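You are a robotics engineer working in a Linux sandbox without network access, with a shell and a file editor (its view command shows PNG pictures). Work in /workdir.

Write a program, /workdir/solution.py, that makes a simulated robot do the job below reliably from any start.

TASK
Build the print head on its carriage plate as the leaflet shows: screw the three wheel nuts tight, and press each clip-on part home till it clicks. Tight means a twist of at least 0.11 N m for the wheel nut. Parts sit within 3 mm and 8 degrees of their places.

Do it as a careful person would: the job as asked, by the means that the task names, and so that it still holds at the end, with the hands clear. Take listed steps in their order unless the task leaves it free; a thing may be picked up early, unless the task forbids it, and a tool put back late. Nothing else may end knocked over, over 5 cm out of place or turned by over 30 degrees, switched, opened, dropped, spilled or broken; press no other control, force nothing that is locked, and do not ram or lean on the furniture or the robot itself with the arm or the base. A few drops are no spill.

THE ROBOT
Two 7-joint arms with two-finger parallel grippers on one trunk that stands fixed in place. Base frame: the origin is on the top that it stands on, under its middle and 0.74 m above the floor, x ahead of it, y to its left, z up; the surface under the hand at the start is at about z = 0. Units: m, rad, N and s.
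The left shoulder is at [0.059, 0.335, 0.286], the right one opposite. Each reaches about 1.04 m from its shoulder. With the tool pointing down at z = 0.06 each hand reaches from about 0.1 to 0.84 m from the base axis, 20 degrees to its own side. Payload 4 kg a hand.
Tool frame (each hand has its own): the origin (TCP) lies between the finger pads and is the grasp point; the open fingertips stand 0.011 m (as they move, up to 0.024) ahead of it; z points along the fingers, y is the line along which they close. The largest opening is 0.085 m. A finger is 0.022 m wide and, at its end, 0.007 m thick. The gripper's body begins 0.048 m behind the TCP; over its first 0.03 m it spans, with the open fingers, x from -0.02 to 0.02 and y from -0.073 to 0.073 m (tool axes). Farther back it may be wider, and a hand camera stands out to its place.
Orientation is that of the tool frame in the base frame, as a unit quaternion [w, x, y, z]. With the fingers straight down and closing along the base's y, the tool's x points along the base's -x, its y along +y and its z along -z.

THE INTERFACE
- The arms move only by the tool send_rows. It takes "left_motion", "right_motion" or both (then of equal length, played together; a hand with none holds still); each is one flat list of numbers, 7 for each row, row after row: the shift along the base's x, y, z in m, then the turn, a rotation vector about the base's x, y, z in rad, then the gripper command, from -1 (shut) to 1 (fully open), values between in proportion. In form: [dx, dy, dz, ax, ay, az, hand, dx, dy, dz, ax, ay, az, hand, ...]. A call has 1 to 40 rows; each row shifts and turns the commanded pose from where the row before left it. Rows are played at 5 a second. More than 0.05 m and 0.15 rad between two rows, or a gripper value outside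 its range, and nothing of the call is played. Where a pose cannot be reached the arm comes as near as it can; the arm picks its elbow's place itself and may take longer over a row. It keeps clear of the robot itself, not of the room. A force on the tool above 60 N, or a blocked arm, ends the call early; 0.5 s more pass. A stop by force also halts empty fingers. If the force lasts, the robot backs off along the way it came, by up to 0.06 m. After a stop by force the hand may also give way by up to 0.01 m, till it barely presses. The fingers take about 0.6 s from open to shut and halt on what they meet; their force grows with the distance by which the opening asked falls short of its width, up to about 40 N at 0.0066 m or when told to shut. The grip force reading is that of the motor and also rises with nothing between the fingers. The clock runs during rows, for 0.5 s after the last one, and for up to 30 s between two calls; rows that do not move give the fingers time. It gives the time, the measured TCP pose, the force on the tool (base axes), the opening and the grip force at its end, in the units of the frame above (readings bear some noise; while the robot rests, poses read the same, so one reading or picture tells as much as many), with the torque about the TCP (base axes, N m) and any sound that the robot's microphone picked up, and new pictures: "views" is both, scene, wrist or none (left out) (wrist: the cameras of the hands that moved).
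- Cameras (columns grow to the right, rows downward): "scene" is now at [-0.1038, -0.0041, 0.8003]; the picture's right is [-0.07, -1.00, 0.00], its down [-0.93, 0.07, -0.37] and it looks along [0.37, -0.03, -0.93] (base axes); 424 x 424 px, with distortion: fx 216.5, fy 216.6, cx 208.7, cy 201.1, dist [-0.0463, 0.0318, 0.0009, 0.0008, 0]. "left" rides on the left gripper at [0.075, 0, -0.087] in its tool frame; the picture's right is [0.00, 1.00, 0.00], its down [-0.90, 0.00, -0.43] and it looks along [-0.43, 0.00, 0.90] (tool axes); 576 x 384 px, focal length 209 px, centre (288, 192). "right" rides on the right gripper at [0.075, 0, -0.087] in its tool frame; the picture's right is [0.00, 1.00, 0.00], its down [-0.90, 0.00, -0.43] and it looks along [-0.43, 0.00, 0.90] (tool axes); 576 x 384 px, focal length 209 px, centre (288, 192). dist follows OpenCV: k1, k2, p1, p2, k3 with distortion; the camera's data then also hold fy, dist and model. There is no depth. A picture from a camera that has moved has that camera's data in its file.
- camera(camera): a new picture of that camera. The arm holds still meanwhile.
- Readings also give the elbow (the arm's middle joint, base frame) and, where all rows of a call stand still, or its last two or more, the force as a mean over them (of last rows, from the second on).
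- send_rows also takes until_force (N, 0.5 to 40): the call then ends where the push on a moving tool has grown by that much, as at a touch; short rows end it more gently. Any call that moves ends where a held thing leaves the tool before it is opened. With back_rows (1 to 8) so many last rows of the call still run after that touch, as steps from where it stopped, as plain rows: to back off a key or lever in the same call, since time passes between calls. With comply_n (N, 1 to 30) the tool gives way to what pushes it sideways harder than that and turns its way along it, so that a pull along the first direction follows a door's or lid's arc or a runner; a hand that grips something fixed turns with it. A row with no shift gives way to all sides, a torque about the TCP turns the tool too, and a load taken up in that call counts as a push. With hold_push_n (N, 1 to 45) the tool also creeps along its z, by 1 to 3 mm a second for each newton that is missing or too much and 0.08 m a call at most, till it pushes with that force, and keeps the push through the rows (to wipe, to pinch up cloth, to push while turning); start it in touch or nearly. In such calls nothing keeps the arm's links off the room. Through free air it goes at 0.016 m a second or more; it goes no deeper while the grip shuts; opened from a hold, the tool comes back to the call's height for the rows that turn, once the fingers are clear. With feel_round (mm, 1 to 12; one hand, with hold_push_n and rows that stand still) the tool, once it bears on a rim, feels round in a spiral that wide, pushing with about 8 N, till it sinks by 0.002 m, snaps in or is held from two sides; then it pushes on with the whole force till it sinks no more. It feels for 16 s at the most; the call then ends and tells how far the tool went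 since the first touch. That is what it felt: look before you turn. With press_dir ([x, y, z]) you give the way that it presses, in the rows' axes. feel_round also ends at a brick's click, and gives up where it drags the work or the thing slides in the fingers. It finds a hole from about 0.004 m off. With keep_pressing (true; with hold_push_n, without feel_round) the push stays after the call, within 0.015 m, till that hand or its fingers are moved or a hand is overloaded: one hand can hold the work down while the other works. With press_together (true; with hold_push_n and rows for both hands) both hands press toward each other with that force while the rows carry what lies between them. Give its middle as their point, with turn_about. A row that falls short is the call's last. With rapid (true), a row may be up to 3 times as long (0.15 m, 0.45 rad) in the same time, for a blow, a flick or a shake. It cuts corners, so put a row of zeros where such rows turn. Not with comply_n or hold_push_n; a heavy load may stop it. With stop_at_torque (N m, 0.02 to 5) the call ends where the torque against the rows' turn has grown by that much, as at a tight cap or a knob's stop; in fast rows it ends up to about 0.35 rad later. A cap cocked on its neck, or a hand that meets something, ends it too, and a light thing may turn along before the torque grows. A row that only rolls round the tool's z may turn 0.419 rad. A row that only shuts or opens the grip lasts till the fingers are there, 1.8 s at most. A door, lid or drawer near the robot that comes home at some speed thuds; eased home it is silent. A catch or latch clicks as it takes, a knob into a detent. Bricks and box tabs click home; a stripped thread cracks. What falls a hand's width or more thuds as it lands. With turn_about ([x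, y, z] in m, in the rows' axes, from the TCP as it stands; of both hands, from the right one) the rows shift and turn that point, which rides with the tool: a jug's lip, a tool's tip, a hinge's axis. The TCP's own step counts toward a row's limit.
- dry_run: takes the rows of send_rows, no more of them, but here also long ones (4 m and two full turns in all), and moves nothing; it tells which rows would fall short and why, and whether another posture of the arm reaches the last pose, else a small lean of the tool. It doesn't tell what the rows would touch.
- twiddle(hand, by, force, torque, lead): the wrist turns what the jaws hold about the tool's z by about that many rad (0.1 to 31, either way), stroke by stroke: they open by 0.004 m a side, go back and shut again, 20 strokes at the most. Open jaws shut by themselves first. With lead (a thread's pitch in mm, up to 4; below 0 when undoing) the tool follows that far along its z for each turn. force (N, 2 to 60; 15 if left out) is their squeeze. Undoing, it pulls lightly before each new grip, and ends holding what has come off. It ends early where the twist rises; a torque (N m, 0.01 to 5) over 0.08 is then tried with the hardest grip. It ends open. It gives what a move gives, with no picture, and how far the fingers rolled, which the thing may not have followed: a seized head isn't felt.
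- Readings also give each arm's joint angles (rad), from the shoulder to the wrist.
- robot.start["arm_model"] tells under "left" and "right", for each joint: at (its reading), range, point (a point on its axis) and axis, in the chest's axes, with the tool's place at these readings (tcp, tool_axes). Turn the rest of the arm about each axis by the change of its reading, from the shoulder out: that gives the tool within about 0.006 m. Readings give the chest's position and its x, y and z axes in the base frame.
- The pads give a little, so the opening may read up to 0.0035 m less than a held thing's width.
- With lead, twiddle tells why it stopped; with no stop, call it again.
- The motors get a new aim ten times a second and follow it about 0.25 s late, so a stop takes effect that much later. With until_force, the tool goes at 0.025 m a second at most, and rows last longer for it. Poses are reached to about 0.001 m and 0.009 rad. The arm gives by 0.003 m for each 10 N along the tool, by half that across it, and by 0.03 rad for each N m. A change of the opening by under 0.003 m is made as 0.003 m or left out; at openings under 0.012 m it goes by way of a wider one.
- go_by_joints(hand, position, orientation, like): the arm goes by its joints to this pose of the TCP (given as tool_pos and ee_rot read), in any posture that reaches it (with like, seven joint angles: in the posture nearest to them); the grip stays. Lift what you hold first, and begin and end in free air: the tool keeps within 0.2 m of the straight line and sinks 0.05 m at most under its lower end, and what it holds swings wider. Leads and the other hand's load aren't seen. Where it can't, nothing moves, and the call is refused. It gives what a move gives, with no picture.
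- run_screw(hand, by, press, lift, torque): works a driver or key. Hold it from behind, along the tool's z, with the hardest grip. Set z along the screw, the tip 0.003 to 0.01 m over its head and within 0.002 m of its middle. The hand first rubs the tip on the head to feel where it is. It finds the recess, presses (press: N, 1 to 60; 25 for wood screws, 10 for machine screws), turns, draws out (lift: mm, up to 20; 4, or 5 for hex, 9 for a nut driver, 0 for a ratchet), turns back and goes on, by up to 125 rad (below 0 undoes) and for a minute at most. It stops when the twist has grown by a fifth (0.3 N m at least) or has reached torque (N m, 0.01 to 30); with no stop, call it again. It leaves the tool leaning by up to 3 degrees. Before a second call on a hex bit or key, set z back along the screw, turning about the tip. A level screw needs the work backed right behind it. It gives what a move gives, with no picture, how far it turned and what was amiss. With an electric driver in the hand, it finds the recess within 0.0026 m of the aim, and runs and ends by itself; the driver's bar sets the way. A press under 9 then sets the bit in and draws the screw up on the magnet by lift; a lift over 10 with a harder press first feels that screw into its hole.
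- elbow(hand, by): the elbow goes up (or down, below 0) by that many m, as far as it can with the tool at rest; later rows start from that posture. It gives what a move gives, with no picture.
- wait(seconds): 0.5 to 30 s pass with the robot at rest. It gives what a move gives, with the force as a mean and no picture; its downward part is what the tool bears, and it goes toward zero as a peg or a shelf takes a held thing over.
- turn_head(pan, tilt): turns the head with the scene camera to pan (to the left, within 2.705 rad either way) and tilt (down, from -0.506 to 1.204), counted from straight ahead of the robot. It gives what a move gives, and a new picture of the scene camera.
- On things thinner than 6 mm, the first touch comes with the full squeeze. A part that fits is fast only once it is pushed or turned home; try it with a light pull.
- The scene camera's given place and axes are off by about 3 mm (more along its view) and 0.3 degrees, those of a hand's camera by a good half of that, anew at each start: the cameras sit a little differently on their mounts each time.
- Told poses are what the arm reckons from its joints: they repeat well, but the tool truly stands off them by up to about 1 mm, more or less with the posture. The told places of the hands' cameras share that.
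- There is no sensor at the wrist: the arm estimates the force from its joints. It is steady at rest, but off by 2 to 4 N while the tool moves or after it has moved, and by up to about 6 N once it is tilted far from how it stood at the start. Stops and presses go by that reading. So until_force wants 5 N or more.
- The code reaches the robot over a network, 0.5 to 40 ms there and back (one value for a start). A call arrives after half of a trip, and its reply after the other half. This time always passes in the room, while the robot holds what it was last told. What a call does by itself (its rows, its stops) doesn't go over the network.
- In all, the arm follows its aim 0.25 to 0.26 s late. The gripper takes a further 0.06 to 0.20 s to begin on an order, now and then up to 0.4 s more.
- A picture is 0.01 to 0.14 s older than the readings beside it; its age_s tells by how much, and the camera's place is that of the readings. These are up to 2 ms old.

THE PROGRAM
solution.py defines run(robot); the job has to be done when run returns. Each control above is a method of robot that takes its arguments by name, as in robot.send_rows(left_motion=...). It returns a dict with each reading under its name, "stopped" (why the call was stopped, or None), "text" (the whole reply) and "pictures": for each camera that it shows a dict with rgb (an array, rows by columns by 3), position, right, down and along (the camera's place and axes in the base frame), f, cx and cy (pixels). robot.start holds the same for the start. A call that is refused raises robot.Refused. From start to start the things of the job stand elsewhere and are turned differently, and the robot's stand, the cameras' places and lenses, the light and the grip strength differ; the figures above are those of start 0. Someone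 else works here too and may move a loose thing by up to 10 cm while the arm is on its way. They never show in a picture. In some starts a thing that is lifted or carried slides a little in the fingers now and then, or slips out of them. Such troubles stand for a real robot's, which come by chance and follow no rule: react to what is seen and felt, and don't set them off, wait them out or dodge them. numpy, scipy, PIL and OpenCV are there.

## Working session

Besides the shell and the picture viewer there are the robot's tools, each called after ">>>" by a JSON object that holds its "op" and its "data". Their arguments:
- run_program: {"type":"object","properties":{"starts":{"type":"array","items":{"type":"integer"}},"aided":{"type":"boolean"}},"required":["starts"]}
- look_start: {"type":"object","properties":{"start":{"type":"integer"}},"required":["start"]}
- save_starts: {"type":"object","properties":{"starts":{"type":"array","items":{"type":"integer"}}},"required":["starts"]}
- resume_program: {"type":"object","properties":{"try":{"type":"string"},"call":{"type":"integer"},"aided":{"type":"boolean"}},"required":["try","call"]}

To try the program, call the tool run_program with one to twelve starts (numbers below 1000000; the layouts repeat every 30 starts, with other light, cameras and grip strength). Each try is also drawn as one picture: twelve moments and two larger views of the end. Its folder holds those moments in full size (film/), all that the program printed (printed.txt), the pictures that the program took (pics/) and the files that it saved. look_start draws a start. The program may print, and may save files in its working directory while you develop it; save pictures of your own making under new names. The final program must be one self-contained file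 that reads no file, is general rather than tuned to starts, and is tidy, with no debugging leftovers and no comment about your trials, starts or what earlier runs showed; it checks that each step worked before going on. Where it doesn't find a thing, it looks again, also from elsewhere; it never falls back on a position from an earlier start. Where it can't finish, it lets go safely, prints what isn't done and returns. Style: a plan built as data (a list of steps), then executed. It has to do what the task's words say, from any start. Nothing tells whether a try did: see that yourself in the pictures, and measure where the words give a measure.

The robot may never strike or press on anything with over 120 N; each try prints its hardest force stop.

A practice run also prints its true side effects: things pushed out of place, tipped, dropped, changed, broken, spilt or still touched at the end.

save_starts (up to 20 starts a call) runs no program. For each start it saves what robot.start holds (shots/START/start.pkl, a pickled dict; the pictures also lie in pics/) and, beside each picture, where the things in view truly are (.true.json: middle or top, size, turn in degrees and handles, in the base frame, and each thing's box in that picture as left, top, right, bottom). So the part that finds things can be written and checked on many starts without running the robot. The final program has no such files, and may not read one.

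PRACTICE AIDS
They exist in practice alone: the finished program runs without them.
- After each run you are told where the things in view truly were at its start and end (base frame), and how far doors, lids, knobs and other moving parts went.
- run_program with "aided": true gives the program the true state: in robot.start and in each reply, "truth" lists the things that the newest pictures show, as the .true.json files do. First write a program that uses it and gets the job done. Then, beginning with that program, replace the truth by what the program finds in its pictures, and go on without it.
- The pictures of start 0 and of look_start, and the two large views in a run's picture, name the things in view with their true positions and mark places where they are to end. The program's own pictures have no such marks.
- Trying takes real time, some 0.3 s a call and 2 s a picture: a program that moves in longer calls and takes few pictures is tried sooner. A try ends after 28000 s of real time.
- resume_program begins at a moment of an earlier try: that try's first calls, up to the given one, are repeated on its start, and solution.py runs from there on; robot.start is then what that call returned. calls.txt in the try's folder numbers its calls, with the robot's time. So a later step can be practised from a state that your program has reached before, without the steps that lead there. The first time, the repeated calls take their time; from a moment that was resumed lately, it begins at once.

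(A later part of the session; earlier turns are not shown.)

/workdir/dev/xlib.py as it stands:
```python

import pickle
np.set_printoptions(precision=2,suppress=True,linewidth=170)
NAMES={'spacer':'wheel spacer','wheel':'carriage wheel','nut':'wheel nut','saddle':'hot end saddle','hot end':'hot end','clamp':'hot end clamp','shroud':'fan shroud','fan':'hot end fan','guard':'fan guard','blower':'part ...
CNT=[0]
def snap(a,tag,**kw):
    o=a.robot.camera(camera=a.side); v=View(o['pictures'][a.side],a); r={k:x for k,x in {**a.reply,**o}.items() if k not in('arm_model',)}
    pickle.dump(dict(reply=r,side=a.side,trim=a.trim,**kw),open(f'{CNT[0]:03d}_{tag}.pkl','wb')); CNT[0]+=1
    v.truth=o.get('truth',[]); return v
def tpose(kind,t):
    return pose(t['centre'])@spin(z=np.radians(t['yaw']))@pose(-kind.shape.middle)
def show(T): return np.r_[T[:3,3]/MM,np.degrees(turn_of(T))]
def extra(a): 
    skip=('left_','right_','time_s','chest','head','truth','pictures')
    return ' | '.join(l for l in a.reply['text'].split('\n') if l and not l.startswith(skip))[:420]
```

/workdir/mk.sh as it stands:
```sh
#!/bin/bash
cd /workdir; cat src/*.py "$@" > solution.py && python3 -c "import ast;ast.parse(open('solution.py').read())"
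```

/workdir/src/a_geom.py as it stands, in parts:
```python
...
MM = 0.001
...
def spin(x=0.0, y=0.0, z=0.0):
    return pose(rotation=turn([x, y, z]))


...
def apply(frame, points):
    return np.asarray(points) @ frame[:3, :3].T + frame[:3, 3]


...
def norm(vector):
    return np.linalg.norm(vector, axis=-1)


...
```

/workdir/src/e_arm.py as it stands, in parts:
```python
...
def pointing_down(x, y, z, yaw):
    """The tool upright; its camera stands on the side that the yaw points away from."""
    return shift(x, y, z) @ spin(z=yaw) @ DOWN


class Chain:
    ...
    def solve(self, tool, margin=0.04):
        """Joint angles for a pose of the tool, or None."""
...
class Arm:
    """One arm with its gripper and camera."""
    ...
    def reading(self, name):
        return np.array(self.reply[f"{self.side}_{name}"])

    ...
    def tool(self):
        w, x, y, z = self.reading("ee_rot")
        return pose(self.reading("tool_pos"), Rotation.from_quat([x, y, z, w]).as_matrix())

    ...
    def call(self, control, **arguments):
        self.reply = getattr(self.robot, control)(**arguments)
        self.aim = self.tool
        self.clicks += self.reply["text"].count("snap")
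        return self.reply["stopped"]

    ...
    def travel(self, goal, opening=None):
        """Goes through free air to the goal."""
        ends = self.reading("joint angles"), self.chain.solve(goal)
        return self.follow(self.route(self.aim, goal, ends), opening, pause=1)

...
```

```bash
cd /workdir
sed -e 's/np.float64(\(0\...\)[0-9]*)/\1/g' runs/011_start52/printed.txt | grep -v '^\.\.\.' | grep -v -e 'hover' -e roll -e '^final' -e 'push.*clicks 0' | cut -c1-170 | awk '/=====/{k++} (k==1||k==2||k==3||k==7||(k>=9&&k<=12)||k>=15)'
```

```text
===== spacer right t 50.6 47
fit [-0.   -0.12 -0.   -0.   -0.   -0.  ] (0.46, 112)
at None [-0.83  0.1  -0.   -0.   -0.    0.  ] (0.04, 112)
width 0.0 30.8
hand [ 0. -0. -0. -0. -0.  0.] (0.0, 0) plate [ 0.06  0.76  0.    0.   -0.   -0.21] (0.69, 244)
   touch stopped in r rel [-0.28  0.23 30.12] F [0.  0.8 0.9] t 64.8 clicks 0
truth [0.243, 0.21, 0.014] [0.009, 0.019] 0 149.0
===== spacer right t 67.1 69
fit [ 0.12  0.   -0.01 -0.   -0.   -0.  ] (0.46, 112)
at None [ 0.15  0.24 -0.   -0.   -0.    0.  ] (0.78, 112)
width 0.012 38.4
hand [-0.32  0.36 -0.03 -1.09  0.08 -0.  ] (0.73, 78) plate [ 0.52  0.6   0.    0.    0.   -0.03] (0.70, 227)
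   touch stopped in r rel [ 0.15 -0.26  0.02] F [-0.5 -0.5  0.7] t 80.7 clicks 0
truth [0.376, -0.031, 0.018] [0.013, 0.023] 0 150.0
===== spacer right t 82.7 94
fit [-0.15  0.13 -0.   -0.   -0.    0.  ] (0.48, 112)
at None [ 0.15  0.13 -0.01 -0.01 -0.   -0.  ] (0.76, 112)
width 0.0115 38.9
hand [-0.09 -0.42 -0.01 -1.38  0.22 -0.  ] (0.78, 75) plate [ 0.31  0.25  0.    0.    0.   -0.  ] (0.70, 359)
   touch stopped in r rel [-0.16 -0.07 -0.21] F [-0.4 -0.4  1.3] t 97.5 clicks 0
truth [0.337, 0.005, 0.018] [0.013, 0.023] 0 -23.0
===== saddle right t 103.5 192
fit [ 0.02  0.24 -0.02 -0.01  0.    0.29] (0.76, 290)
at None [ 0.02  0.4  -0.09  0.01  0.   -0.05] (0.54, 293)
width 0.0267 38.5
hand [-0.3  -0.5  -0.09  0.01 -0.02  0.2 ] (0.51, 246) plate [ 0.03  0.44 -0.01 -0.    0.    0.01] (0.61, 373)
   touch stopped in r rel [0.53 0.46 1.08] F [-1.9  1.1  1.1] t 164.6 clicks 0
   push31 stopped in r rel [ 0.33  0.36 -0.12] F [-1.9  0.3  1.2] t 171.7 clicks 1
truth [0.28, 0.005, 0.029] [0.013, 0.045] 0 -90.0
===== clamp left t 151.8 349
fit [ 0.25  0.58 -0.   -0.01  0.   -0.97] (0.95, 110)
at None [-0.29  0.05  0.01 -0.03 -0.    0.59] (0.90, 110)
width 0.034 38.5
hand [ 0.   -0.08 -0.01 -0.21 -0.35 -0.2 ] (0.91, 78) plate [ 0.37 -0.37 -0.   -0.   -0.    0.01] (0.71, 388)
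   touch stopped in r rel [0.23 0.03 4.58] F [ 1.  -1.2  1.4] t 233.8 clicks 0
   push24 stopped in r rel [0.43 0.53 3.58] F [ 1.5 -0.5  1.6] t 239.1 clicks 1
truth [0.301, 0.005, 0.046] [0.04, 0.051] 0 -90.0
===== shroud right t 218.8 400
fit [-0.24 -0.48 -0.07 -0.01 -0.03  0.7 ] (0.44, 362)
at None [ 0.2   0.26 -0.13 -0.05 -0.04  0.06] (0.56, 372)
width 0.036 39.2
hand [-0.11 -1.08 -0.14 -2.09  0.22  0.2 ] (0.59, 328) plate [-0.26 -0.33 -0.   -0.   -0.   -0.03] (0.68, 416)
   touch stopped in r rel [0.11 0.25 1.08] F [-1.7  1.8  1.8] t 260.1 clicks 0
   push24 stopped in r rel [-0.29  0.15 -0.12] F [-2.3  0.7  0.3] t 264.9 clicks 1
truth [0.275, 0.005, 0.032] [0.013, 0.051] 0 90.0
===== fan right t 267.0 443
fit [ 0.07  0.11 -0.04  0.    0.    0.27] (0.82, 155)
at None [ 0.17  0.41 -0.08  0.01 -0.    0.13] (0.69, 155)
width 0.03 38.5
hand [-0.19  0.23 -0.08  0.53  0.32  0.62] (0.75, 115) plate [-0.55  0.54  0.    0.   -0.   -0.22] (0.69, 419)
   touch stopped in r rel [ 0.17  0.01 -0.52] F [-0.2  0.8  0.3] t 281.3 clicks 1
   push40 stopped in r rel [-0.13  0.11 -1.92] F [-2.6 -0.9  1.6] t 291.5 clicks 1
truth [0.275, 0.005, 0.052] [0.047, 0.057] 0 90.0
===== guard right t 293.7 505
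fit [-0.33  0.35 -0.03  0.01  0.   -0.26] (0.89, 149)
at None [ 0.31  0.17 -0.1   0.04  0.    0.12] (0.88, 149)
width 0.0355 39.3
hand [ 0.    0.76 -0.01  1.85  0.81  1.41] (0.17, 89) plate [-0.37  0.28 -0.   -0.   -0.   -0.19] (0.71, 440)
   touch stopped in r rel [0.65 0.09 0.59] F [0.  0.8 0.6] t 306.5 clicks 1
   feel None rel [1.35 0.99 0.69] F [-4.1  0.8  8.4] t 333.5 clicks 0
right joints allow a turn about the tool's z of: [3.142, -5.236] | the right tool went since the first touch: [0.001, 0.0005, 0.0]
truth [0.316, -0.281, 0.014] [0.009, 0.018] 0 160.0
===== belt grip right t 360.1 705
fit [-0.19  0.1  -0.01  0.   -0.01 -0.62] (0.69, 126)
at None [-0.69 -0.04 -0.01 -0.   -0.    1.08] (0.78, 126)
width 0.0147 39.1
hand [-0.84  0.26 -0.   -0.12  2.56 -0.35] (0.73, 76) plate [-0.47  0.17  0.   -0.    0.    0.17] (0.88, 88)
   touch stopped in r rel [0.21 0.27 1.55] F [0.1 0.2 2.3] t 393.5 clicks 1
   push24 stopped in r rel [0.11 0.17 0.45] F [-0.2 -0.5  0.1] t 398.8 clicks 1
truth [0.334, 0.061, 0.021] [0.013, 0.028] 0 90.0
===== belt grip right t 401.4 748
fit [-0.18  0.19 -0.01 -0.   -0.01  0.55] (0.57, 126)
at None [-0.42 -0.15 -0.03 -0.   -0.   -0.64] (0.69, 126)
width 0.0147 39.1
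hand [-1.27  0.23 -0.01 -0.37  0.94  0.77] (0.66, 74) plate [ 0.64 -0.44 -0.   -0.   -0.    0.06] (0.68, 162)
   touch stopped in r rel [-0.15  0.83  2.09] F [-0.8  3.4 -0.8] t 413.7 clicks 1
   push24 stopped in r rel [-0.15  1.43  0.59] F [-0.4  2.4  0.7] t 418.5 clicks 1
truth [0.334, -0.051, 0.021] [0.013, 0.028] 0 -90.0
===== nut left t 378.9 792
fit [ 0.2  -0.19 -0.01 -0.   -0.   -0.  ] (0.66, 104)
at None [-0.22  0.43 -0.03  0.   -0.   -0.  ] (0.53, 104)
width 0.0192 39.0
hand [ 0.5   0.95 -0.07  4.04 -0.48  0.  ] (0.51, 72) plate [ 0.38 -0.07 -0.   -0.   -0.   -0.17] (0.70, 190)
   touch stopped in r rel [0.07 0.32 4.78] F [ 0.4 -0.3  0.8] t 437.4 clicks 1
[ 0.98  0.6   0.17  1.91 -0.16  0.64 -0.7 ]
   twiddle the twist at rel [1.27 1.32 0.58] F [ 0.8 -0.8  0.7] t 551.5 clicks 1
truth [0.336, 0.006, 0.041] [0.034, 0.048] 0 119.0
```

```bash
cd /workdir
cat > dev/x3.py <<'E'
def run(robot):
    A={s:Arm(robot,s) for s in('left','right')}; sg={'left':1,'right':-1}
    park=lambda a: pointing_down(0.36,0.40*sg[a.side],0.17,np.pi)
    def st(a,tag): print(a.side,tag,a.reply['time_s'],a.reading('joint angles'),a.reading('elbow'),round(norm(a.tool[:3,3]-goal[:3,3])/MM,1))
    for a in A.values():
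        goal=park(a); s=a.travel(goal); st(a,'park '+str(s)); a.call('elbow',hand=a.side,by=0.2); st(a,'elbow '+extra(a))
    for a in A.values():
        s=sg[a.side]; plate=None
        for k,goal in enumerate([pointing_down(0.34,s*0.36,0.17,np.pi)@spin(y=-0.35),pointing_down(0.42,s*0.36,0.17,np.pi),pointing_down(0.42,s*0.11,0.17,np.pi),pointing_down(0.24,s*0.08,0.17,np.pi),pointing_down(0.16,-s*0.08,0.17,np.pi-s*np.pi/2)]):
            r=a.travel(goal); st(a,f'v{k} {r}'); v=snap(a,f's{k}')
            plate=next((t for t in v.truth if t['name']=='carriage plate'),plate)
        if plate:
            for k in (1,0,-1):
                goal=pointing_down(*plate['centre'][:2],0.09+0.03*abs(k),np.pi-s*(k*1.5+0.6)); r=a.travel(goal); st(a,f'p{k} {r}'); snap(a,'plate')
        goal=park(a); a.travel(goal); st(a,'park')
    print('done')
E
cat > dev/chk.py <<'E'
exec(open('dev/off.py').read())
class R: start=pickle.load(open('shots/22/start.pkl','rb'))
for side,s in(('left',1),('right',-1)):
    a=Arm(R,side)
    for goal in [pointing_down(0.34,s*0.36,0.17,np.pi)@spin(y=-0.35),pointing_down(0.42,s*0.36,0.17,np.pi),pointing_down(0.42,s*0.11,0.17,np.pi),pointing_down(0.24,s*0.08,0.17,np.pi),pointing_down(0.16,-s*0.08,0.17,np.pi-s*np.pi/2)]:
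        print(goal[:3,2],apply(goal,[0.075,0,-0.087]),a.chain.solve(goal))
E
python3 dev/chk.py; ./mk.sh dev/xlib.py dev/x3.py
```

```text
[-0.34  0.   -0.94] [0.44 0.36 0.23] [-0.08  0.38 -0.    1.94  0.03  1.17  0.06]
[ 0.  0. -1.] [0.49 0.36 0.26] [-0.09  0.3   0.    1.99  0.    0.85  0.09]
[ 0.  0. -1.] [0.49 0.11 0.26] [ 0.55  0.42  0.    1.8   0.    0.92 -0.55]
[ 0.  0. -1.] [0.32 0.08 0.26] [ 0.94  0.2   0.    2.14  0.    0.8  -0.94]
[ 0.  0. -1.] [ 0.16 -0.15  0.26] [1.33 0.42 0.   1.8  0.   0.92 0.24]
[-0.34  0.   -0.94] [ 0.44 -0.36  0.23] [-0.08  0.38 -0.    1.94  0.03  1.17  0.06]
[ 0.  0. -1.] [ 0.49 -0.36  0.26] [-0.09  0.3   0.    1.99 -0.    0.85  0.09]
[ 0.  0. -1.] [ 0.49 -0.11  0.26] [ 0.55  0.42  0.    1.8  -0.    0.92 -0.55]
[ 0.  0. -1.] [ 0.32 -0.08  0.26] [ 0.94  0.2   0.    2.14 -0.    0.8  -0.94]
[ 0.  0. -1.] [0.16 0.15 0.26] [ 1.33  0.42  0.    1.8  -0.    0.92  0.24]
```

>>> {"op": "run_program", "data": {"starts": [0,3,7,10,14,15,17,19,23,27,28,29], "aided": true}}

```text
start 0: the program ran to its end; ended at 43 s after 26 calls; force stops 0; side effects: none; picture: runs/012_start0/film.png
truly, at the start (base frame, m): wheel spacer middle [0.258, 0.135, 0.014], turned -90.0 degrees; carriage wheel middle [0.249, 0.196, 0.014], turned -36.0 degrees; carriage wheel middle [0.323, 0.205, 0.014], turned -117.0 degrees; carriage wheel middle [0.364, 0.294, 0.014], turned 140.0 degrees; hot end middle [0.245, -0.134, 0.02], turned -21.0 degrees; wheel nut middle [0.344, -0.146, 0.016], turned -38.0 degrees; wheel nut middle [0.429, 0.254, 0.016], turned 101.0 degrees; wheel nut middle [0.402, 0.339, 0.016], turned -25.0 degrees; hot end saddle middle [0.142, -0.115, 0.016], turned -88.0 degrees; hot end clamp middle [0.229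, -0.315, 0.015], turned 87.0 degrees; fan shroud middle [0.298, -0.362, 0.023], turned 103.0 degrees; hot end fan middle [0.357, 0.128, 0.014], turned 159.0 degrees; fan guard middle [0.328, -0.275, 0.014], turned -82.0 degrees; bed probe middle [0.39, 0.201, 0.017], turned 46.0 degrees; part blower middle [0.451, -0.278, 0.016], turned -41.0 degrees; belt grip middle [0.431, -0.159, 0.017], turned -114.0 degrees
truly, at the end (base frame, m): wheel spacer middle [0.258, 0.135, 0.014], turned -90.0 degrees; carriage wheel middle [0.249, 0.196, 0.014], turned -36.0 degrees; wheel spacer middle [0.161, 0.202, 0.005], turned -14.0 degrees; carriage wheel middle [0.323, 0.205, 0.014], turned -117.0 degrees; wheel spacer middle [0.086, 0.239, 0.005], turned -45.0 degrees; carriage wheel middle [0.364, 0.294, 0.014], turned 140.0 degrees; hot end middle [0.245, -0.134, 0.02], turned -21.0 degrees; wheel nut middle [0.344, -0.146, 0.016], turned -38.0 degrees; wheel nut middle [0.402, 0.339, 0.016], turned -25.0 degrees; hot end saddle middle [0.142, -0.115, 0.016], turned -88.0 degrees; hot end clamp middle [0.229, -0.315, 0.015], turned 87.0 degrees; fan shroud middle [0.298, -0.362, 0.023], turned 103.0 degrees; hot end fan middle [0.357, 0.128, 0.014], turned 159.0 degrees; fan guard middle [0.328, -0.275, 0.014], turned -82.0 degrees; bed probe middle [0.39, 0.201, 0.017], turned 46.0 degrees; part blower middle [0.451, -0.278, 0.016], turned -41.0 degrees
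left park None 5.5 [-0.31  0.2  -0.09  2.14  0.02  0.8   0.21] [0.14 0.36 0.7 ] 1.2
left elbow left hand out of reach, approached as far as the arm can: row 1 6.4 [-0.31  0.2  -0.09  2.14  0.02  0.8   0.21] [0.14 0.36 0.7 ] 1.3
right park None 11.7 [-0.45  0.21 -0.25  2.14  0.07  0.81  0.16] [ 0.13 -0.37  0.7 ] 2.2
right elbow right hand out of reach, approached as far as the arm can: row 1 12.5 [-0.45  0.21 -0.25  2.14  0.07  0.81  0.16] [ 0.13 -0.37  0.7 ] 2.2
left v0 None 14.0 [-0.15  0.39 -0.1   1.94  0.07  1.17  0.01] [0.22 0.36 0.67] 0.4
left v1 None 15.6 [-0.17  0.31 -0.11  1.98  0.05  0.86  0.03] [0.19 0.36 0.69] 0.8
left v2 None 18.0 [ 0.39  0.44 -0.22  1.79  0.12  0.93 -0.66] [0.23 0.27 0.67] 1.0
left v3 None 19.9 [ 0.68  0.21 -0.31  2.14  0.09  0.8  -1.06] [0.13 0.28 0.7 ] 0.9
left v4 None 23.3 [ 0.87  0.52 -0.67  1.78  0.38  0.98 -0.12] [0.2  0.18 0.65] 0.6
left park 27.8 [-0.29  0.2  -0.07  2.14  0.02  0.8   0.21] [0.14 0.36 0.7 ] 0.6
right v0 None 29.3 [-0.3   0.4  -0.29  1.94  0.13  1.17 -0.06] [ 0.21 -0.38  0.67] 0.6
right v1 None 30.9 [-0.32  0.32 -0.29  1.98  0.12  0.85 -0.04] [ 0.18 -0.38  0.69] 0.5
right v2 None 33.4 [ 0.31  0.45 -0.34  1.79  0.18  0.93 -0.72] [ 0.23 -0.28  0.67] 1.0
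right v3 None 35.6 [ 0.57  0.23 -0.44  2.13  0.14  0.81 -1.1 ] [ 0.14 -0.28  0.7 ] 1.0
right v4 None 39.1 [ 0.79  0.56 -0.8   1.78  0.47  1.   -0.2 ] [ 0.22 -0.18  0.65] 0.8
right park 43.0 [-0.48  0.21 -0.29  2.13  0.09  0.8   0.14] [ 0.14 -0.38  0.7 ] 0.7
done

start 3: the program ran to its end; ended at 52 s after 32 calls; force stops 0; side effects: none; picture: runs/012_start3/film.png
truly, at the start (base frame, m): wheel spacer middle [0.258, 0.135, 0.014], turned -90.0 degrees; carriage wheel middle [0.318, 0.135, 0.014], turned -90.0 degrees; carriage wheel middle [0.318, 0.19, 0.014], turned -90.0 degrees; carriage wheel middle [0.353, 0.237, 0.014], turned -86.0 degrees; hot end middle [0.25, -0.201, 0.02], turned 111.0 degrees; wheel nut middle [0.299, 0.351, 0.016], turned -146.0 degrees; wheel nut middle [0.327, 0.3, 0.016], turned -13.0 degrees; wheel nut middle [0.429, 0.277, 0.016], turned -24.0 degrees; hot end saddle middle [0.125, -0.155, 0.016], turned -94.0 degrees; hot end clamp middle [0.244, -0.301, 0.015], turned 104.0 degrees; fan shroud middle [0.32, -0.346, 0.023], turned 90.0 degrees; hot end fan middle [0.355, -0.219, 0.014], turned 130.0 degrees; fan guard middle [0.299, -0.286, 0.014], turned 162.0 degrees; bed probe middle [0.384, 0.34, 0.017], turned -53.0 degrees; part blower middle [0.414, -0.318, 0.016], turned -143.0 degrees; belt grip middle [0.467, 0.156, 0.017], turned 115.0 degrees
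truly, at the end (base frame, m): wheel spacer middle [0.258, 0.135, 0.014], turned -90.0 degrees; wheel spacer middle [0.194, 0.2, 0.005], turned -75.0 degrees; carriage wheel middle [0.318, 0.19, 0.014], turned -90.0 degrees; hot end middle [0.25, -0.201, 0.02], turned 111.0 degrees; wheel nut middle [0.327, 0.3, 0.016], turned -13.0 degrees; hot end saddle middle [0.125, -0.155, 0.016], turned -94.0 degrees; hot end clamp middle [0.244, -0.301, 0.015], turned 104.0 degrees; fan shroud middle [0.32, -0.346, 0.023], turned 90.0 degrees; hot end fan middle [0.355, -0.219, 0.014], turned 130.0 degrees; fan guard middle [0.299, -0.286, 0.014], turned 162.0 degrees; part blower middle [0.414, -0.318, 0.016], turned -143.0 degrees; belt grip middle [0.433, -0.01, 0.017], turned -135.0 degrees; yellow filament refill middle [0.653, -0.525, 0.075], turned -95.0 degrees; purple filament refill middle [0.653, -0.525, 0.025], turned -87.0 degrees; spiral vase middle [0.683, 0.47, 0.035], turned 90.0 degrees; spiral vase middle [0.668, 0.565, 0.058], turned 90.0 degrees
left park None 5.5 [-0.29  0.2  -0.06  2.14  0.01  0.8   0.23] [0.14 0.36 0.7 ] 1.4
left elbow left hand out of reach, approached as far as the arm can: row 1 6.4 [-0.29  0.2  -0.06  2.14  0.01  0.8   0.23] [0.14 0.36 0.7 ] 1.3
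right park None 12.1 [-0.27  0.2  -0.05  2.14  0.01  0.8   0.22] [ 0.14 -0.36  0.7 ] 0.9
right elbow right hand out of reach, approached as far as the arm can: row 1 12.9 [-0.27  0.2  -0.05  2.14  0.01  0.8   0.22] [ 0.14 -0.36  0.7 ] 0.9
left v0 None 14.4 [-0.13  0.39 -0.08  1.93  0.06  1.17  0.03] [0.22 0.36 0.68] 0.6
left v1 None 15.9 [-0.15  0.31 -0.08  1.98  0.04  0.85  0.04] [0.18 0.35 0.69] 0.7
left v2 None 18.3 [ 0.42  0.43 -0.17  1.79  0.09  0.93 -0.62] [0.22 0.26 0.67] 0.5
left v3 None 20.2 [ 0.72  0.21 -0.26  2.14  0.08  0.8  -1.03] [0.13 0.28 0.7 ] 0.7
left v4 None 23.5 [ 0.88  0.51 -0.65  1.78  0.36  0.97 -0.1 ] [0.19 0.18 0.66] 1.3
left park 27.4 [-0.27  0.2  -0.04  2.14  0.01  0.81  0.22] [0.14 0.36 0.7 ] 1.8
right v0 None 28.9 [-0.13  0.38 -0.07  1.94  0.06  1.16  0.03] [ 0.21 -0.36  0.68] 0.5
right v1 None 30.4 [-0.14  0.3  -0.07  1.99  0.03  0.84  0.05] [ 0.18 -0.35  0.69] 1.1
right v2 None 32.8 [ 0.43  0.43 -0.16  1.8   0.09  0.92 -0.63] [ 0.22 -0.26  0.67] 0.8
right v3 None 34.7 [ 0.73  0.21 -0.25  2.14  0.07  0.8  -1.03] [ 0.13 -0.28  0.7 ] 1.4
right v4 None 38.0 [ 0.89  0.51 -0.64  1.78  0.36  0.97 -0.1 ] [ 0.19 -0.18  0.66] 0.6
right p1 None 41.3 [ 0.42  0.63 -0.73  1.84  0.53  0.88  0.69] [ 0.29 -0.24  0.63] 1.3
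right p0 None 44.3 [ 0.71  0.58 -0.28  1.89  0.23  0.71 -0.52] [ 0.24 -0.18  0.64] 2.1
right p-1 None 47.6 [ 1.01  0.5   0.14  1.86 -0.1   0.79 -1.72] [ 0.17 -0.16  0.65] 1.5
right park 52.3 [-0.09  0.19  0.17  2.15 -0.04  0.81  0.28] [ 0.14 -0.34  0.7 ] 1.6
done

start 7: the program ran to its end; ended at 66 s after 38 calls; force stops 0; side effects: none; picture: runs/012_start7/film.png
truly, at the start (base frame, m): carriage wheel middle [0.318, 0.135, 0.014], turned -90.0 degrees; carriage wheel middle [0.324, 0.208, 0.014], turned 13.0 degrees; carriage wheel middle [0.302, 0.272, 0.014], turned -46.0 degrees; hot end middle [0.238, -0.178, 0.02], turned 1.0 degrees; wheel nut middle [0.403, 0.317, 0.016], turned -151.0 degrees; wheel nut middle [0.373, 0.146, 0.016], turned -94.0 degrees; wheel nut middle [0.352, 0.386, 0.01], turned -165.0 degrees; hot end saddle middle [0.269, -0.13, 0.025], turned -90.0 degrees; hot end clamp middle [0.187, -0.279, 0.006], turned 56.0 degrees; fan shroud middle [0.368, -0.135, 0.028], turned -90.0 degrees; hot end fan middle [0.371, -0.185, 0.014], turned -83.0 degrees; fan guard middle [0.3, -0.328, 0.014], turned 80.0 degrees; bed probe middle [0.44, 0.253, 0.017], turned -43.0 degrees; part blower middle [0.392, -0.268, 0.016], turned 147.0 degrees; belt grip middle [0.466, 0.131, 0.017], turned -84.0 degrees; belt grip middle [0.429, -0.088, 0.017], turned -164.0 degrees
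truly, at the end (base frame, m): wheel spacer middle [0.179, -0.091, 0.005], turned 152.0 degrees; carriage wheel middle [0.318, 0.135, 0.014], turned -90.0 degrees; wheel spacer middle [0.098, 0.165, 0.005], turned -27.0 degrees; hot end middle [0.238, -0.178, 0.02], turned 1.0 degrees; hot end saddle middle [0.269, -0.13, 0.025], turned -90.0 degrees; hot end clamp middle [0.187, -0.279, 0.006], turned 56.0 degrees; fan shroud middle [0.368, -0.135, 0.028], turned -90.0 degrees; hot end fan middle [0.371, -0.185, 0.014], turned -83.0 degrees; fan guard middle [0.3, -0.328, 0.014], turned 80.0 degrees; bed probe middle [0.44, 0.253, 0.017], turned -43.0 degrees; part blower middle [0.392, -0.268, 0.016], turned 147.0 degrees; belt grip middle [0.429, -0.088, 0.017], turned -164.0 degrees; yellow filament refill middle [0.653, -0.525, 0.075], turned -95.0 degrees; purple filament refill middle [0.653, -0.525, 0.025], turned -87.0 degrees; spiral vase middle [0.683, 0.47, 0.035], turned 90.0 degrees; spiral vase middle [0.668, 0.565, 0.058], turned 90.0 degrees
left park None 6.3 [-0.19  0.2   0.05  2.15 -0.01  0.8   0.24] [0.14 0.35 0.7 ] 1.2
left elbow left hand out of reach, approached as far as the arm can: row 1 7.2 [-0.19  0.2   0.05  2.15 -0.01  0.8   0.24] [0.14 0.35 0.7 ] 1.2
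right park None 12.7 [-0.43  0.21 -0.23  2.13  0.07  0.81  0.16] [ 0.14 -0.37  0.7 ] 0.9
right elbow right hand out of reach, approached as far as the arm can: row 1 13.5 [-0.43  0.21 -0.23  2.13  0.07  0.81  0.16] [ 0.14 -0.37  0.7 ] 0.9
left v0 None 15.1 [-0.06  0.38  0.02  1.94  0.02  1.16  0.07] [0.22 0.34 0.68] 0.2
left v1 None 16.6 [-0.08  0.3   0.01  2.   -0.01  0.84  0.1 ] [0.18 0.34 0.69] 0.3
left v2 None 19.0 [ 0.48  0.43 -0.08  1.8   0.04  0.92 -0.59] [0.22 0.25 0.67] 0.8
left v3 None 21.0 [ 0.79  0.21 -0.17  2.14  0.05  0.8  -1.  ] [0.12 0.27 0.7 ] 0.4
left v4 None 24.3 [ 0.95  0.49 -0.55  1.78  0.31  0.96 -0.05] [0.18 0.18 0.66] 0.8
left p1 None 27.7 [ 0.45  0.59 -0.64  1.87  0.46  0.84  0.77] [0.27 0.24 0.64] 1.1
left p0 None 30.6 [ 0.76  0.56 -0.2   1.92  0.16  0.68 -0.45] [0.22 0.18 0.64] 1.2
left p-1 None 34.2 [ 1.06  0.49  0.23  1.9  -0.15  0.77 -1.65] [0.16 0.16 0.66] 1.2
left park 38.8 [-0.02  0.2   0.25  2.15 -0.07  0.8   0.32] [0.14 0.34 0.7 ] 0.5
right v0 None 40.3 [-0.26  0.4  -0.24  1.94  0.11  1.17 -0.04] [ 0.21 -0.38  0.68] 0.7
right v1 None 41.9 [-0.28  0.32 -0.24  1.98  0.1   0.85 -0.02] [ 0.18 -0.37  0.69] 0.6
right v2 None 44.4 [ 0.32  0.45 -0.32  1.79  0.17  0.93 -0.72] [ 0.23 -0.28  0.67] 0.8
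right v3 None 46.6 [ 0.6   0.22 -0.41  2.14  0.13  0.8  -1.09] [ 0.14 -0.28  0.7 ] 0.7
right v4 None 50.1 [ 0.8   0.55 -0.78  1.78  0.45  1.   -0.19] [ 0.21 -0.18  0.65] 0.6
right p1 None 53.7 [ 0.33  0.69 -0.89  1.84  0.66  0.93  0.58] [ 0.31 -0.25  0.61] 1.2
right p0 None 58.1 [ 0.61  0.61 -0.43  1.89  0.38  0.72 -0.66] [ 0.26 -0.2   0.63] 0.9
right p-1 None 61.2 [ 0.9   0.51 -0.02  1.86  0.02  0.78 -1.83] [ 0.19 -0.17  0.65] 1.5
right park 66.2 [-0.25  0.2  -0.01  2.15 -0.01  0.8   0.24] [ 0.14 -0.36  0.7 ] 1.3
done

start 10: the program ran to its end; ended at 59 s after 32 calls; force stops 0; side effects: none; picture: runs/012_start10/film.png
truly, at the start (base frame, m): wheel spacer middle [0.258, 0.235, 0.014], turned -90.0 degrees; carriage wheel middle [0.326, 0.243, 0.014], turned -52.0 degrees; carriage wheel middle [0.318, 0.29, 0.014], turned -90.0 degrees; wheel spacer middle [0.271, 0.449, 0.014], turned 85.0 degrees; carriage wheel middle [0.339, 0.363, 0.014], turned -81.0 degrees; hot end middle [0.134, -0.012, 0.011], turned -158.0 degrees; wheel nut middle [0.388, 0.351, 0.016], turned -56.0 degrees; wheel nut middle [0.447, 0.414, 0.016], turned -44.0 degrees; wheel nut middle [0.387, 0.28, 0.016], turned -49.0 degrees; hot end saddle middle [0.269, -0.03, 0.025], turned -90.0 degrees; hot end clamp middle [0.272, -0.214, 0.015], turned 39.0 degrees; fan shroud middle [0.398, -0.146, 0.028], turned -76.0 degrees; hot end fan middle [0.463, -0.123, 0.014], turned 81.0 degrees; fan guard middle [0.281, -0.091, 0.014], turned 157.0 degrees; bed probe middle [0.466, 0.34, 0.017], turned 8.0 degrees; part blower middle [0.416, -0.212, 0.016], turned 174.0 degrees
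truly, at the end (base frame, m): wheel spacer middle [0.258, 0.235, 0.014], turned -90.0 degrees; carriage wheel middle [0.326, 0.243, 0.014], turned -52.0 degrees; carriage wheel middle [0.318, 0.29, 0.014], turned -90.0 degrees; hot end middle [0.134, -0.012, 0.011], turned -158.0 degrees; hot end saddle middle [0.269, -0.03, 0.025], turned -90.0 degrees; hot end clamp middle [0.272, -0.214, 0.015], turned 39.0 degrees; fan shroud middle [0.398, -0.146, 0.028], turned -76.0 degrees; hot end fan middle [0.463, -0.123, 0.014], turned 81.0 degrees; fan guard middle [0.281, -0.091, 0.014], turned 157.0 degrees; bed probe middle [0.466, 0.34, 0.017], turned 8.0 degrees; part blower middle [0.416, -0.212, 0.016], turned 174.0 degrees; belt grip middle [0.401, -0.031, 0.017], turned 179.0 degrees; yellow filament refill middle [0.653, -0.425, 0.075], turned -95.0 degrees; purple filament refill middle [0.653, -0.425, 0.025], turned -87.0 degrees; print head project board middle [0.348, 0.105, 0.017], turned -90.0 degrees; carriage plate middle [0.318, 0.105, 0.028], turned -90.0 degrees
left park None 6.3 [ 0.13  0.2   0.42  2.15 -0.11  0.81  0.36] [0.14 0.33 0.7 ] 1.0
left elbow left hand out of reach, approached as far as the arm can: row 1 7.1 [ 0.13  0.2   0.42  2.15 -0.11  0.81  0.35] [0.14 0.33 0.7 ] 1.3
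right park None 14.6 [ 0.4   0.23  0.76  2.16 -0.21  0.83  0.49] [ 0.15 -0.3   0.7 ] 1.6
right elbow right hand out of reach, approached as far as the arm can: row 1 15.4 [ 0.4   0.23  0.76  2.16 -0.21  0.83  0.49] [ 0.15 -0.3   0.69] 1.6
left v0 None 17.1 [ 0.23  0.4   0.42  1.95 -0.1   1.18  0.24] [0.22 0.3  0.67] 0.9
left v1 None 18.9 [ 0.23  0.31  0.4   2.   -0.16  0.86  0.26] [0.19 0.31 0.69] 0.4
left v2 None 21.4 [ 0.76  0.43  0.3   1.81 -0.16  0.93 -0.39] [0.19 0.21 0.67] 0.9
left v3 None 23.3 [ 1.12  0.19  0.21  2.15 -0.06  0.8  -0.87] [0.1  0.26 0.7 ] 0.5
left v4 None 26.6 [ 1.21  0.43 -0.17  1.8   0.09  0.92  0.16] [0.13 0.17 0.67] 0.7
left park 30.5 [ 0.2   0.21  0.52  2.15 -0.14  0.81  0.4 ] [0.15 0.32 0.7 ] 0.8
right v0 None 32.8 [ 0.46  0.45  0.74  1.96 -0.22  1.19  0.39] [ 0.23 -0.25  0.66] 0.7
right v1 None 35.1 [ 0.47  0.35  0.72  2.01 -0.3   0.88  0.41] [ 0.19 -0.27  0.68] 0.9
right v2 None 37.8 [ 1.01  0.47  0.65  1.82 -0.34  0.96 -0.21] [ 0.17 -0.17  0.66] 0.8
right v3 None 40.1 [ 1.5   0.22  0.66  2.17 -0.18  0.81 -0.72] [ 0.07 -0.24  0.7 ] 0.8
right v4 None 44.4 [ 1.47  0.42  0.19  1.81 -0.1   0.92  0.34] [ 0.08 -0.16  0.67] 1.1
right p1 None 46.8 [ 1.07  0.65  0.06  1.57 -0.04  0.92  1.11] [ 0.19 -0.11  0.62] 1.0
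right p0 None 50.7 [ 1.31  0.73  0.46  1.61 -0.39  0.9  -0.11] [ 0.14 -0.06  0.6 ] 0.8
right p-1 None 55.2 [ 1.54  0.79  0.88  1.59 -0.67  1.09 -1.38] [ 0.08 -0.03  0.58] 1.0
right park 59.5 [ 0.5   0.25  0.89  2.17 -0.27  0.83  0.56] [ 0.16 -0.29  0.69] 0.9
done

start 14: the program ran to its end; ended at 43 s after 26 calls; force stops 0; side effects: none; picture: runs/012_start14/film.png
truly, at the start (base frame, m): wheel spacer middle [0.285, 0.157, 0.014], turned 80.0 degrees; carriage wheel middle [0.318, 0.085, 0.014], turned -90.0 degrees; carriage wheel middle [0.318, 0.14, 0.014], turned -90.0 degrees; carriage wheel middle [0.422, 0.267, 0.014], turned 18.0 degrees; hot end middle [0.238, -0.257, 0.02], turned -133.0 degrees; wheel nut middle [0.349, 0.29, 0.016], turned -115.0 degrees; wheel nut middle [0.367, 0.195, 0.016], turned 72.0 degrees; wheel nut middle [0.508, 0.208, 0.01], turned 102.0 degrees; hot end saddle middle [0.13, -0.162, 0.016], turned -37.0 degrees; hot end clamp middle [0.194, -0.322, 0.006], turned -107.0 degrees; fan shroud middle [0.384, -0.221, 0.028], turned -121.0 degrees; hot end fan middle [0.408, -0.377, 0.014], turned -38.0 degrees; fan guard middle [0.317, -0.293, 0.014], turned -30.0 degrees; bed probe middle [0.279, 0.201, 0.017], turned 179.0 degrees; part blower middle [0.311, -0.184, 0.016], turned -49.0 degrees; belt grip middle [0.448, -0.086, 0.017], turned 122.0 degrees
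truly, at the end (base frame, m): wheel spacer middle [0.285, 0.157, 0.014], turned 80.0 degrees; wheel spacer middle [0.11, 0.097, 0.005], turned -131.0 degrees; carriage wheel middle [0.318, 0.14, 0.014], turned -90.0 degrees; wheel spacer middle [0.23, 0.204, 0.014], turned 89.0 degrees; hot end middle [0.238, -0.257, 0.02], turned -133.0 degrees; hot end saddle middle [0.13, -0.162, 0.016], turned -37.0 degrees; hot end clamp middle [0.194, -0.322, 0.006], turned -107.0 degrees; fan shroud middle [0.384, -0.221, 0.028], turned -121.0 degrees; hot end fan middle [0.408, -0.377, 0.014], turned -38.0 degrees; fan guard middle [0.317, -0.293, 0.014], turned -30.0 degrees; bed probe middle [0.279, 0.201, 0.017], turned 179.0 degrees; part blower middle [0.311, -0.184, 0.016], turned -49.0 degrees; belt grip middle [0.448, -0.086, 0.017], turned 122.0 degrees; belt grip middle [0.435, -0.048, 0.017], turned -105.0 degrees; spiral vase middle [0.668, 0.515, 0.058], turned 90.0 degrees; spiral vase middle [0.683, 0.42, 0.035], turned 90.0 degrees
left park None 5.5 [-0.45  0.21 -0.26  2.14  0.07  0.8   0.15] [0.13 0.37 0.7 ] 1.0
left elbow left hand out of reach, approached as far as the arm can: row 1 6.3 [-0.45  0.21 -0.26  2.14  0.07  0.8   0.15] [0.13 0.37 0.7 ] 1.0
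right park None 12.2 [-0.29  0.2  -0.07  2.14  0.02  0.81  0.21] [ 0.14 -0.36  0.7 ] 0.6
right elbow right hand out of reach, approached as far as the arm can: row 1 13.0 [-0.29  0.2  -0.07  2.14  0.02  0.81  0.21] [ 0.14 -0.36  0.7 ] 0.6
left v0 None 14.6 [-0.3   0.4  -0.29  1.93  0.13  1.18 -0.06] [0.21 0.38 0.67] 0.4
left v1 None 16.1 [-0.32  0.33 -0.3   1.98  0.12  0.86 -0.04] [0.18 0.38 0.69] 0.4
left v2 None 18.6 [ 0.29  0.45 -0.37  1.79  0.2   0.94 -0.73] [0.24 0.28 0.67] 1.1
left v3 None 20.7 [ 0.56  0.23 -0.45  2.13  0.13  0.81 -1.09] [0.14 0.29 0.7 ] 0.5
left v4 None 24.2 [ 0.79  0.56 -0.81  1.77  0.47  1.01 -0.2 ] [0.22 0.18 0.65] 0.4
left park 28.1 [-0.49  0.21 -0.29  2.13  0.09  0.81  0.14] [0.14 0.38 0.7 ] 0.8
right v0 None 29.6 [-0.14  0.38 -0.09  1.94  0.06  1.17  0.03] [ 0.21 -0.36  0.68] 1.1
right v1 None 31.1 [-0.16  0.3  -0.1   1.99  0.04  0.84  0.05] [ 0.18 -0.36  0.69] 0.8
right v2 None 33.6 [ 0.42  0.43 -0.18  1.8   0.1   0.92 -0.64] [ 0.22 -0.26  0.67] 0.8
right v3 None 35.5 [ 0.72  0.21 -0.27  2.14  0.08  0.8  -1.03] [ 0.13 -0.28  0.7 ] 0.8
right v4 None 38.8 [ 0.87  0.51 -0.66  1.78  0.37  0.97 -0.11] [ 0.2  -0.18  0.65] 0.7
right park 42.5 [-0.28  0.2  -0.05  2.14  0.02  0.81  0.22] [ 0.14 -0.36  0.7 ] 0.5
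done

start 15: the program ran to its end; ended at 46 s after 26 calls; force stops 0; side effects: none; picture: runs/012_start15/film.png
truly, at the start (base frame, m): wheel spacer middle [0.205, 0.063, 0.014], turned -173.0 degrees; carriage wheel middle [0.124, -0.24, 0.005], turned -71.0 degrees; carriage wheel middle [0.268, 0.04, 0.014], turned -90.0 degrees; carriage wheel middle [0.268, 0.095, 0.014], turned -90.0 degrees; hot end middle [0.183, -0.337, 0.021], turned 117.0 degrees; wheel nut middle [0.27, 0.159, 0.016], turned -176.0 degrees; wheel nut middle [0.413, 0.099, 0.016], turned -166.0 degrees; wheel nut middle [0.312, 0.02, 0.016], turned -98.0 degrees; hot end saddle middle [0.219, -0.28, 0.025], turned -90.0 degrees; fan shroud middle [0.437, -0.427, 0.023], turned 173.0 degrees; hot end fan middle [0.345, -0.379, 0.014], turned 42.0 degrees; fan guard middle [0.263, -0.449, 0.014], turned -44.0 degrees; bed probe middle [0.318, 0.169, 0.017], turned -47.0 degrees; part blower middle [0.334, -0.46, 0.016], turned -14.0 degrees; belt grip middle [0.449, -0.05, 0.008], turned -83.0 degrees; belt grip middle [0.346, 0.05, 0.017], turned -175.0 degrees
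truly, at the end (base frame, m): wheel spacer middle [0.205, 0.063, 0.014], turned -173.0 degrees; carriage wheel middle [0.124, -0.24, 0.005], turned -71.0 degrees; wheel spacer middle [0.091, 0.059, 0.005], turned -133.0 degrees; carriage wheel middle [0.268, 0.04, 0.014], turned -90.0 degrees; wheel spacer middle [0.099, 0.108, 0.005], turned -94.0 degrees; carriage wheel middle [0.268, 0.095, 0.014], turned -90.0 degrees; hot end middle [0.183, -0.337, 0.021], turned 117.0 degrees; wheel nut middle [0.27, 0.159, 0.016], turned -176.0 degrees; wheel nut middle [0.413, 0.099, 0.016], turned -166.0 degrees; wheel nut middle [0.312, 0.02, 0.016], turned -98.0 degrees; hot end saddle middle [0.219, -0.28, 0.025], turned -90.0 degrees; hot end clamp middle [0.052, -0.432, 0.006], turned -24.0 degrees; fan shroud middle [0.437, -0.427, 0.023], turned 173.0 degrees; hot end fan middle [0.345, -0.379, 0.014], turned 42.0 degrees; fan guard middle [0.263, -0.449, 0.014], turned -44.0 degrees; bed probe middle [0.318, 0.169, 0.017], turned -47.0 degrees
left park None 7.5 [ 0.47  0.25  0.84  2.16 -0.25  0.83  0.53] [0.16 0.29 0.69] 1.6
left elbow left hand out of reach, approached as far as the arm can: row 1 9.3 [ 0.09  0.2   0.38  2.15 -0.1   0.81  0.35] [0.15 0.33 0.7 ] 1.6
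right park None 15.6 [-0.18  0.2   0.07  2.14 -0.02  0.8   0.26] [ 0.14 -0.35  0.7 ] 1.6
right elbow right hand out of reach, approached as far as the arm can: row 1 16.4 [-0.18  0.2   0.07  2.14 -0.02  0.8   0.26] [ 0.14 -0.35  0.7 ] 1.7
left v0 None 17.9 [ 0.14  0.39  0.3   1.95 -0.07  1.17  0.19] [0.22 0.31 0.67] 0.1
left v1 None 19.4 [ 0.13  0.31  0.28  1.99 -0.11  0.86  0.21] [0.19 0.32 0.69] 0.8
left v2 None 21.8 [ 0.66  0.42  0.15  1.8  -0.08  0.92 -0.47] [0.2  0.23 0.67] 0.5
left v3 None 23.7 [ 0.99  0.2   0.07  2.15 -0.02  0.8  -0.92] [0.11 0.26 0.7 ] 0.4
left v4 None 26.9 [ 1.12  0.44 -0.29  1.8   0.15  0.92  0.1 ] [0.14 0.17 0.67] 0.3
left park 31.0 [ 0.05  0.2   0.34  2.15 -0.09  0.81  0.34] [0.15 0.33 0.7 ] 0.9
right v0 None 32.5 [-0.04  0.38  0.04  1.95  0.02  1.16  0.07] [ 0.22 -0.34  0.68] 1.0
right v1 None 34.0 [-0.06  0.3   0.03  2.   -0.01  0.84  0.09] [ 0.18 -0.34  0.69] 0.6
right v2 None 36.4 [ 0.5   0.42 -0.07  1.8   0.04  0.92 -0.59] [ 0.21 -0.25  0.67] 1.0
right v3 None 38.3 [ 0.81  0.2  -0.16  2.14  0.05  0.8  -1.  ] [ 0.12 -0.27  0.7 ] 1.1
right v4 None 41.6 [ 0.95  0.48 -0.54  1.78  0.3   0.96 -0.05] [ 0.18 -0.18  0.66] 0.6
right park 45.5 [-0.16  0.2   0.09  2.15 -0.02  0.8   0.26] [ 0.14 -0.35  0.7 ] 0.7
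done

start 17: the program ran to its end; ended at 45 s after 26 calls; force stops 0; side effects: none; picture: runs/012_start17/film.png
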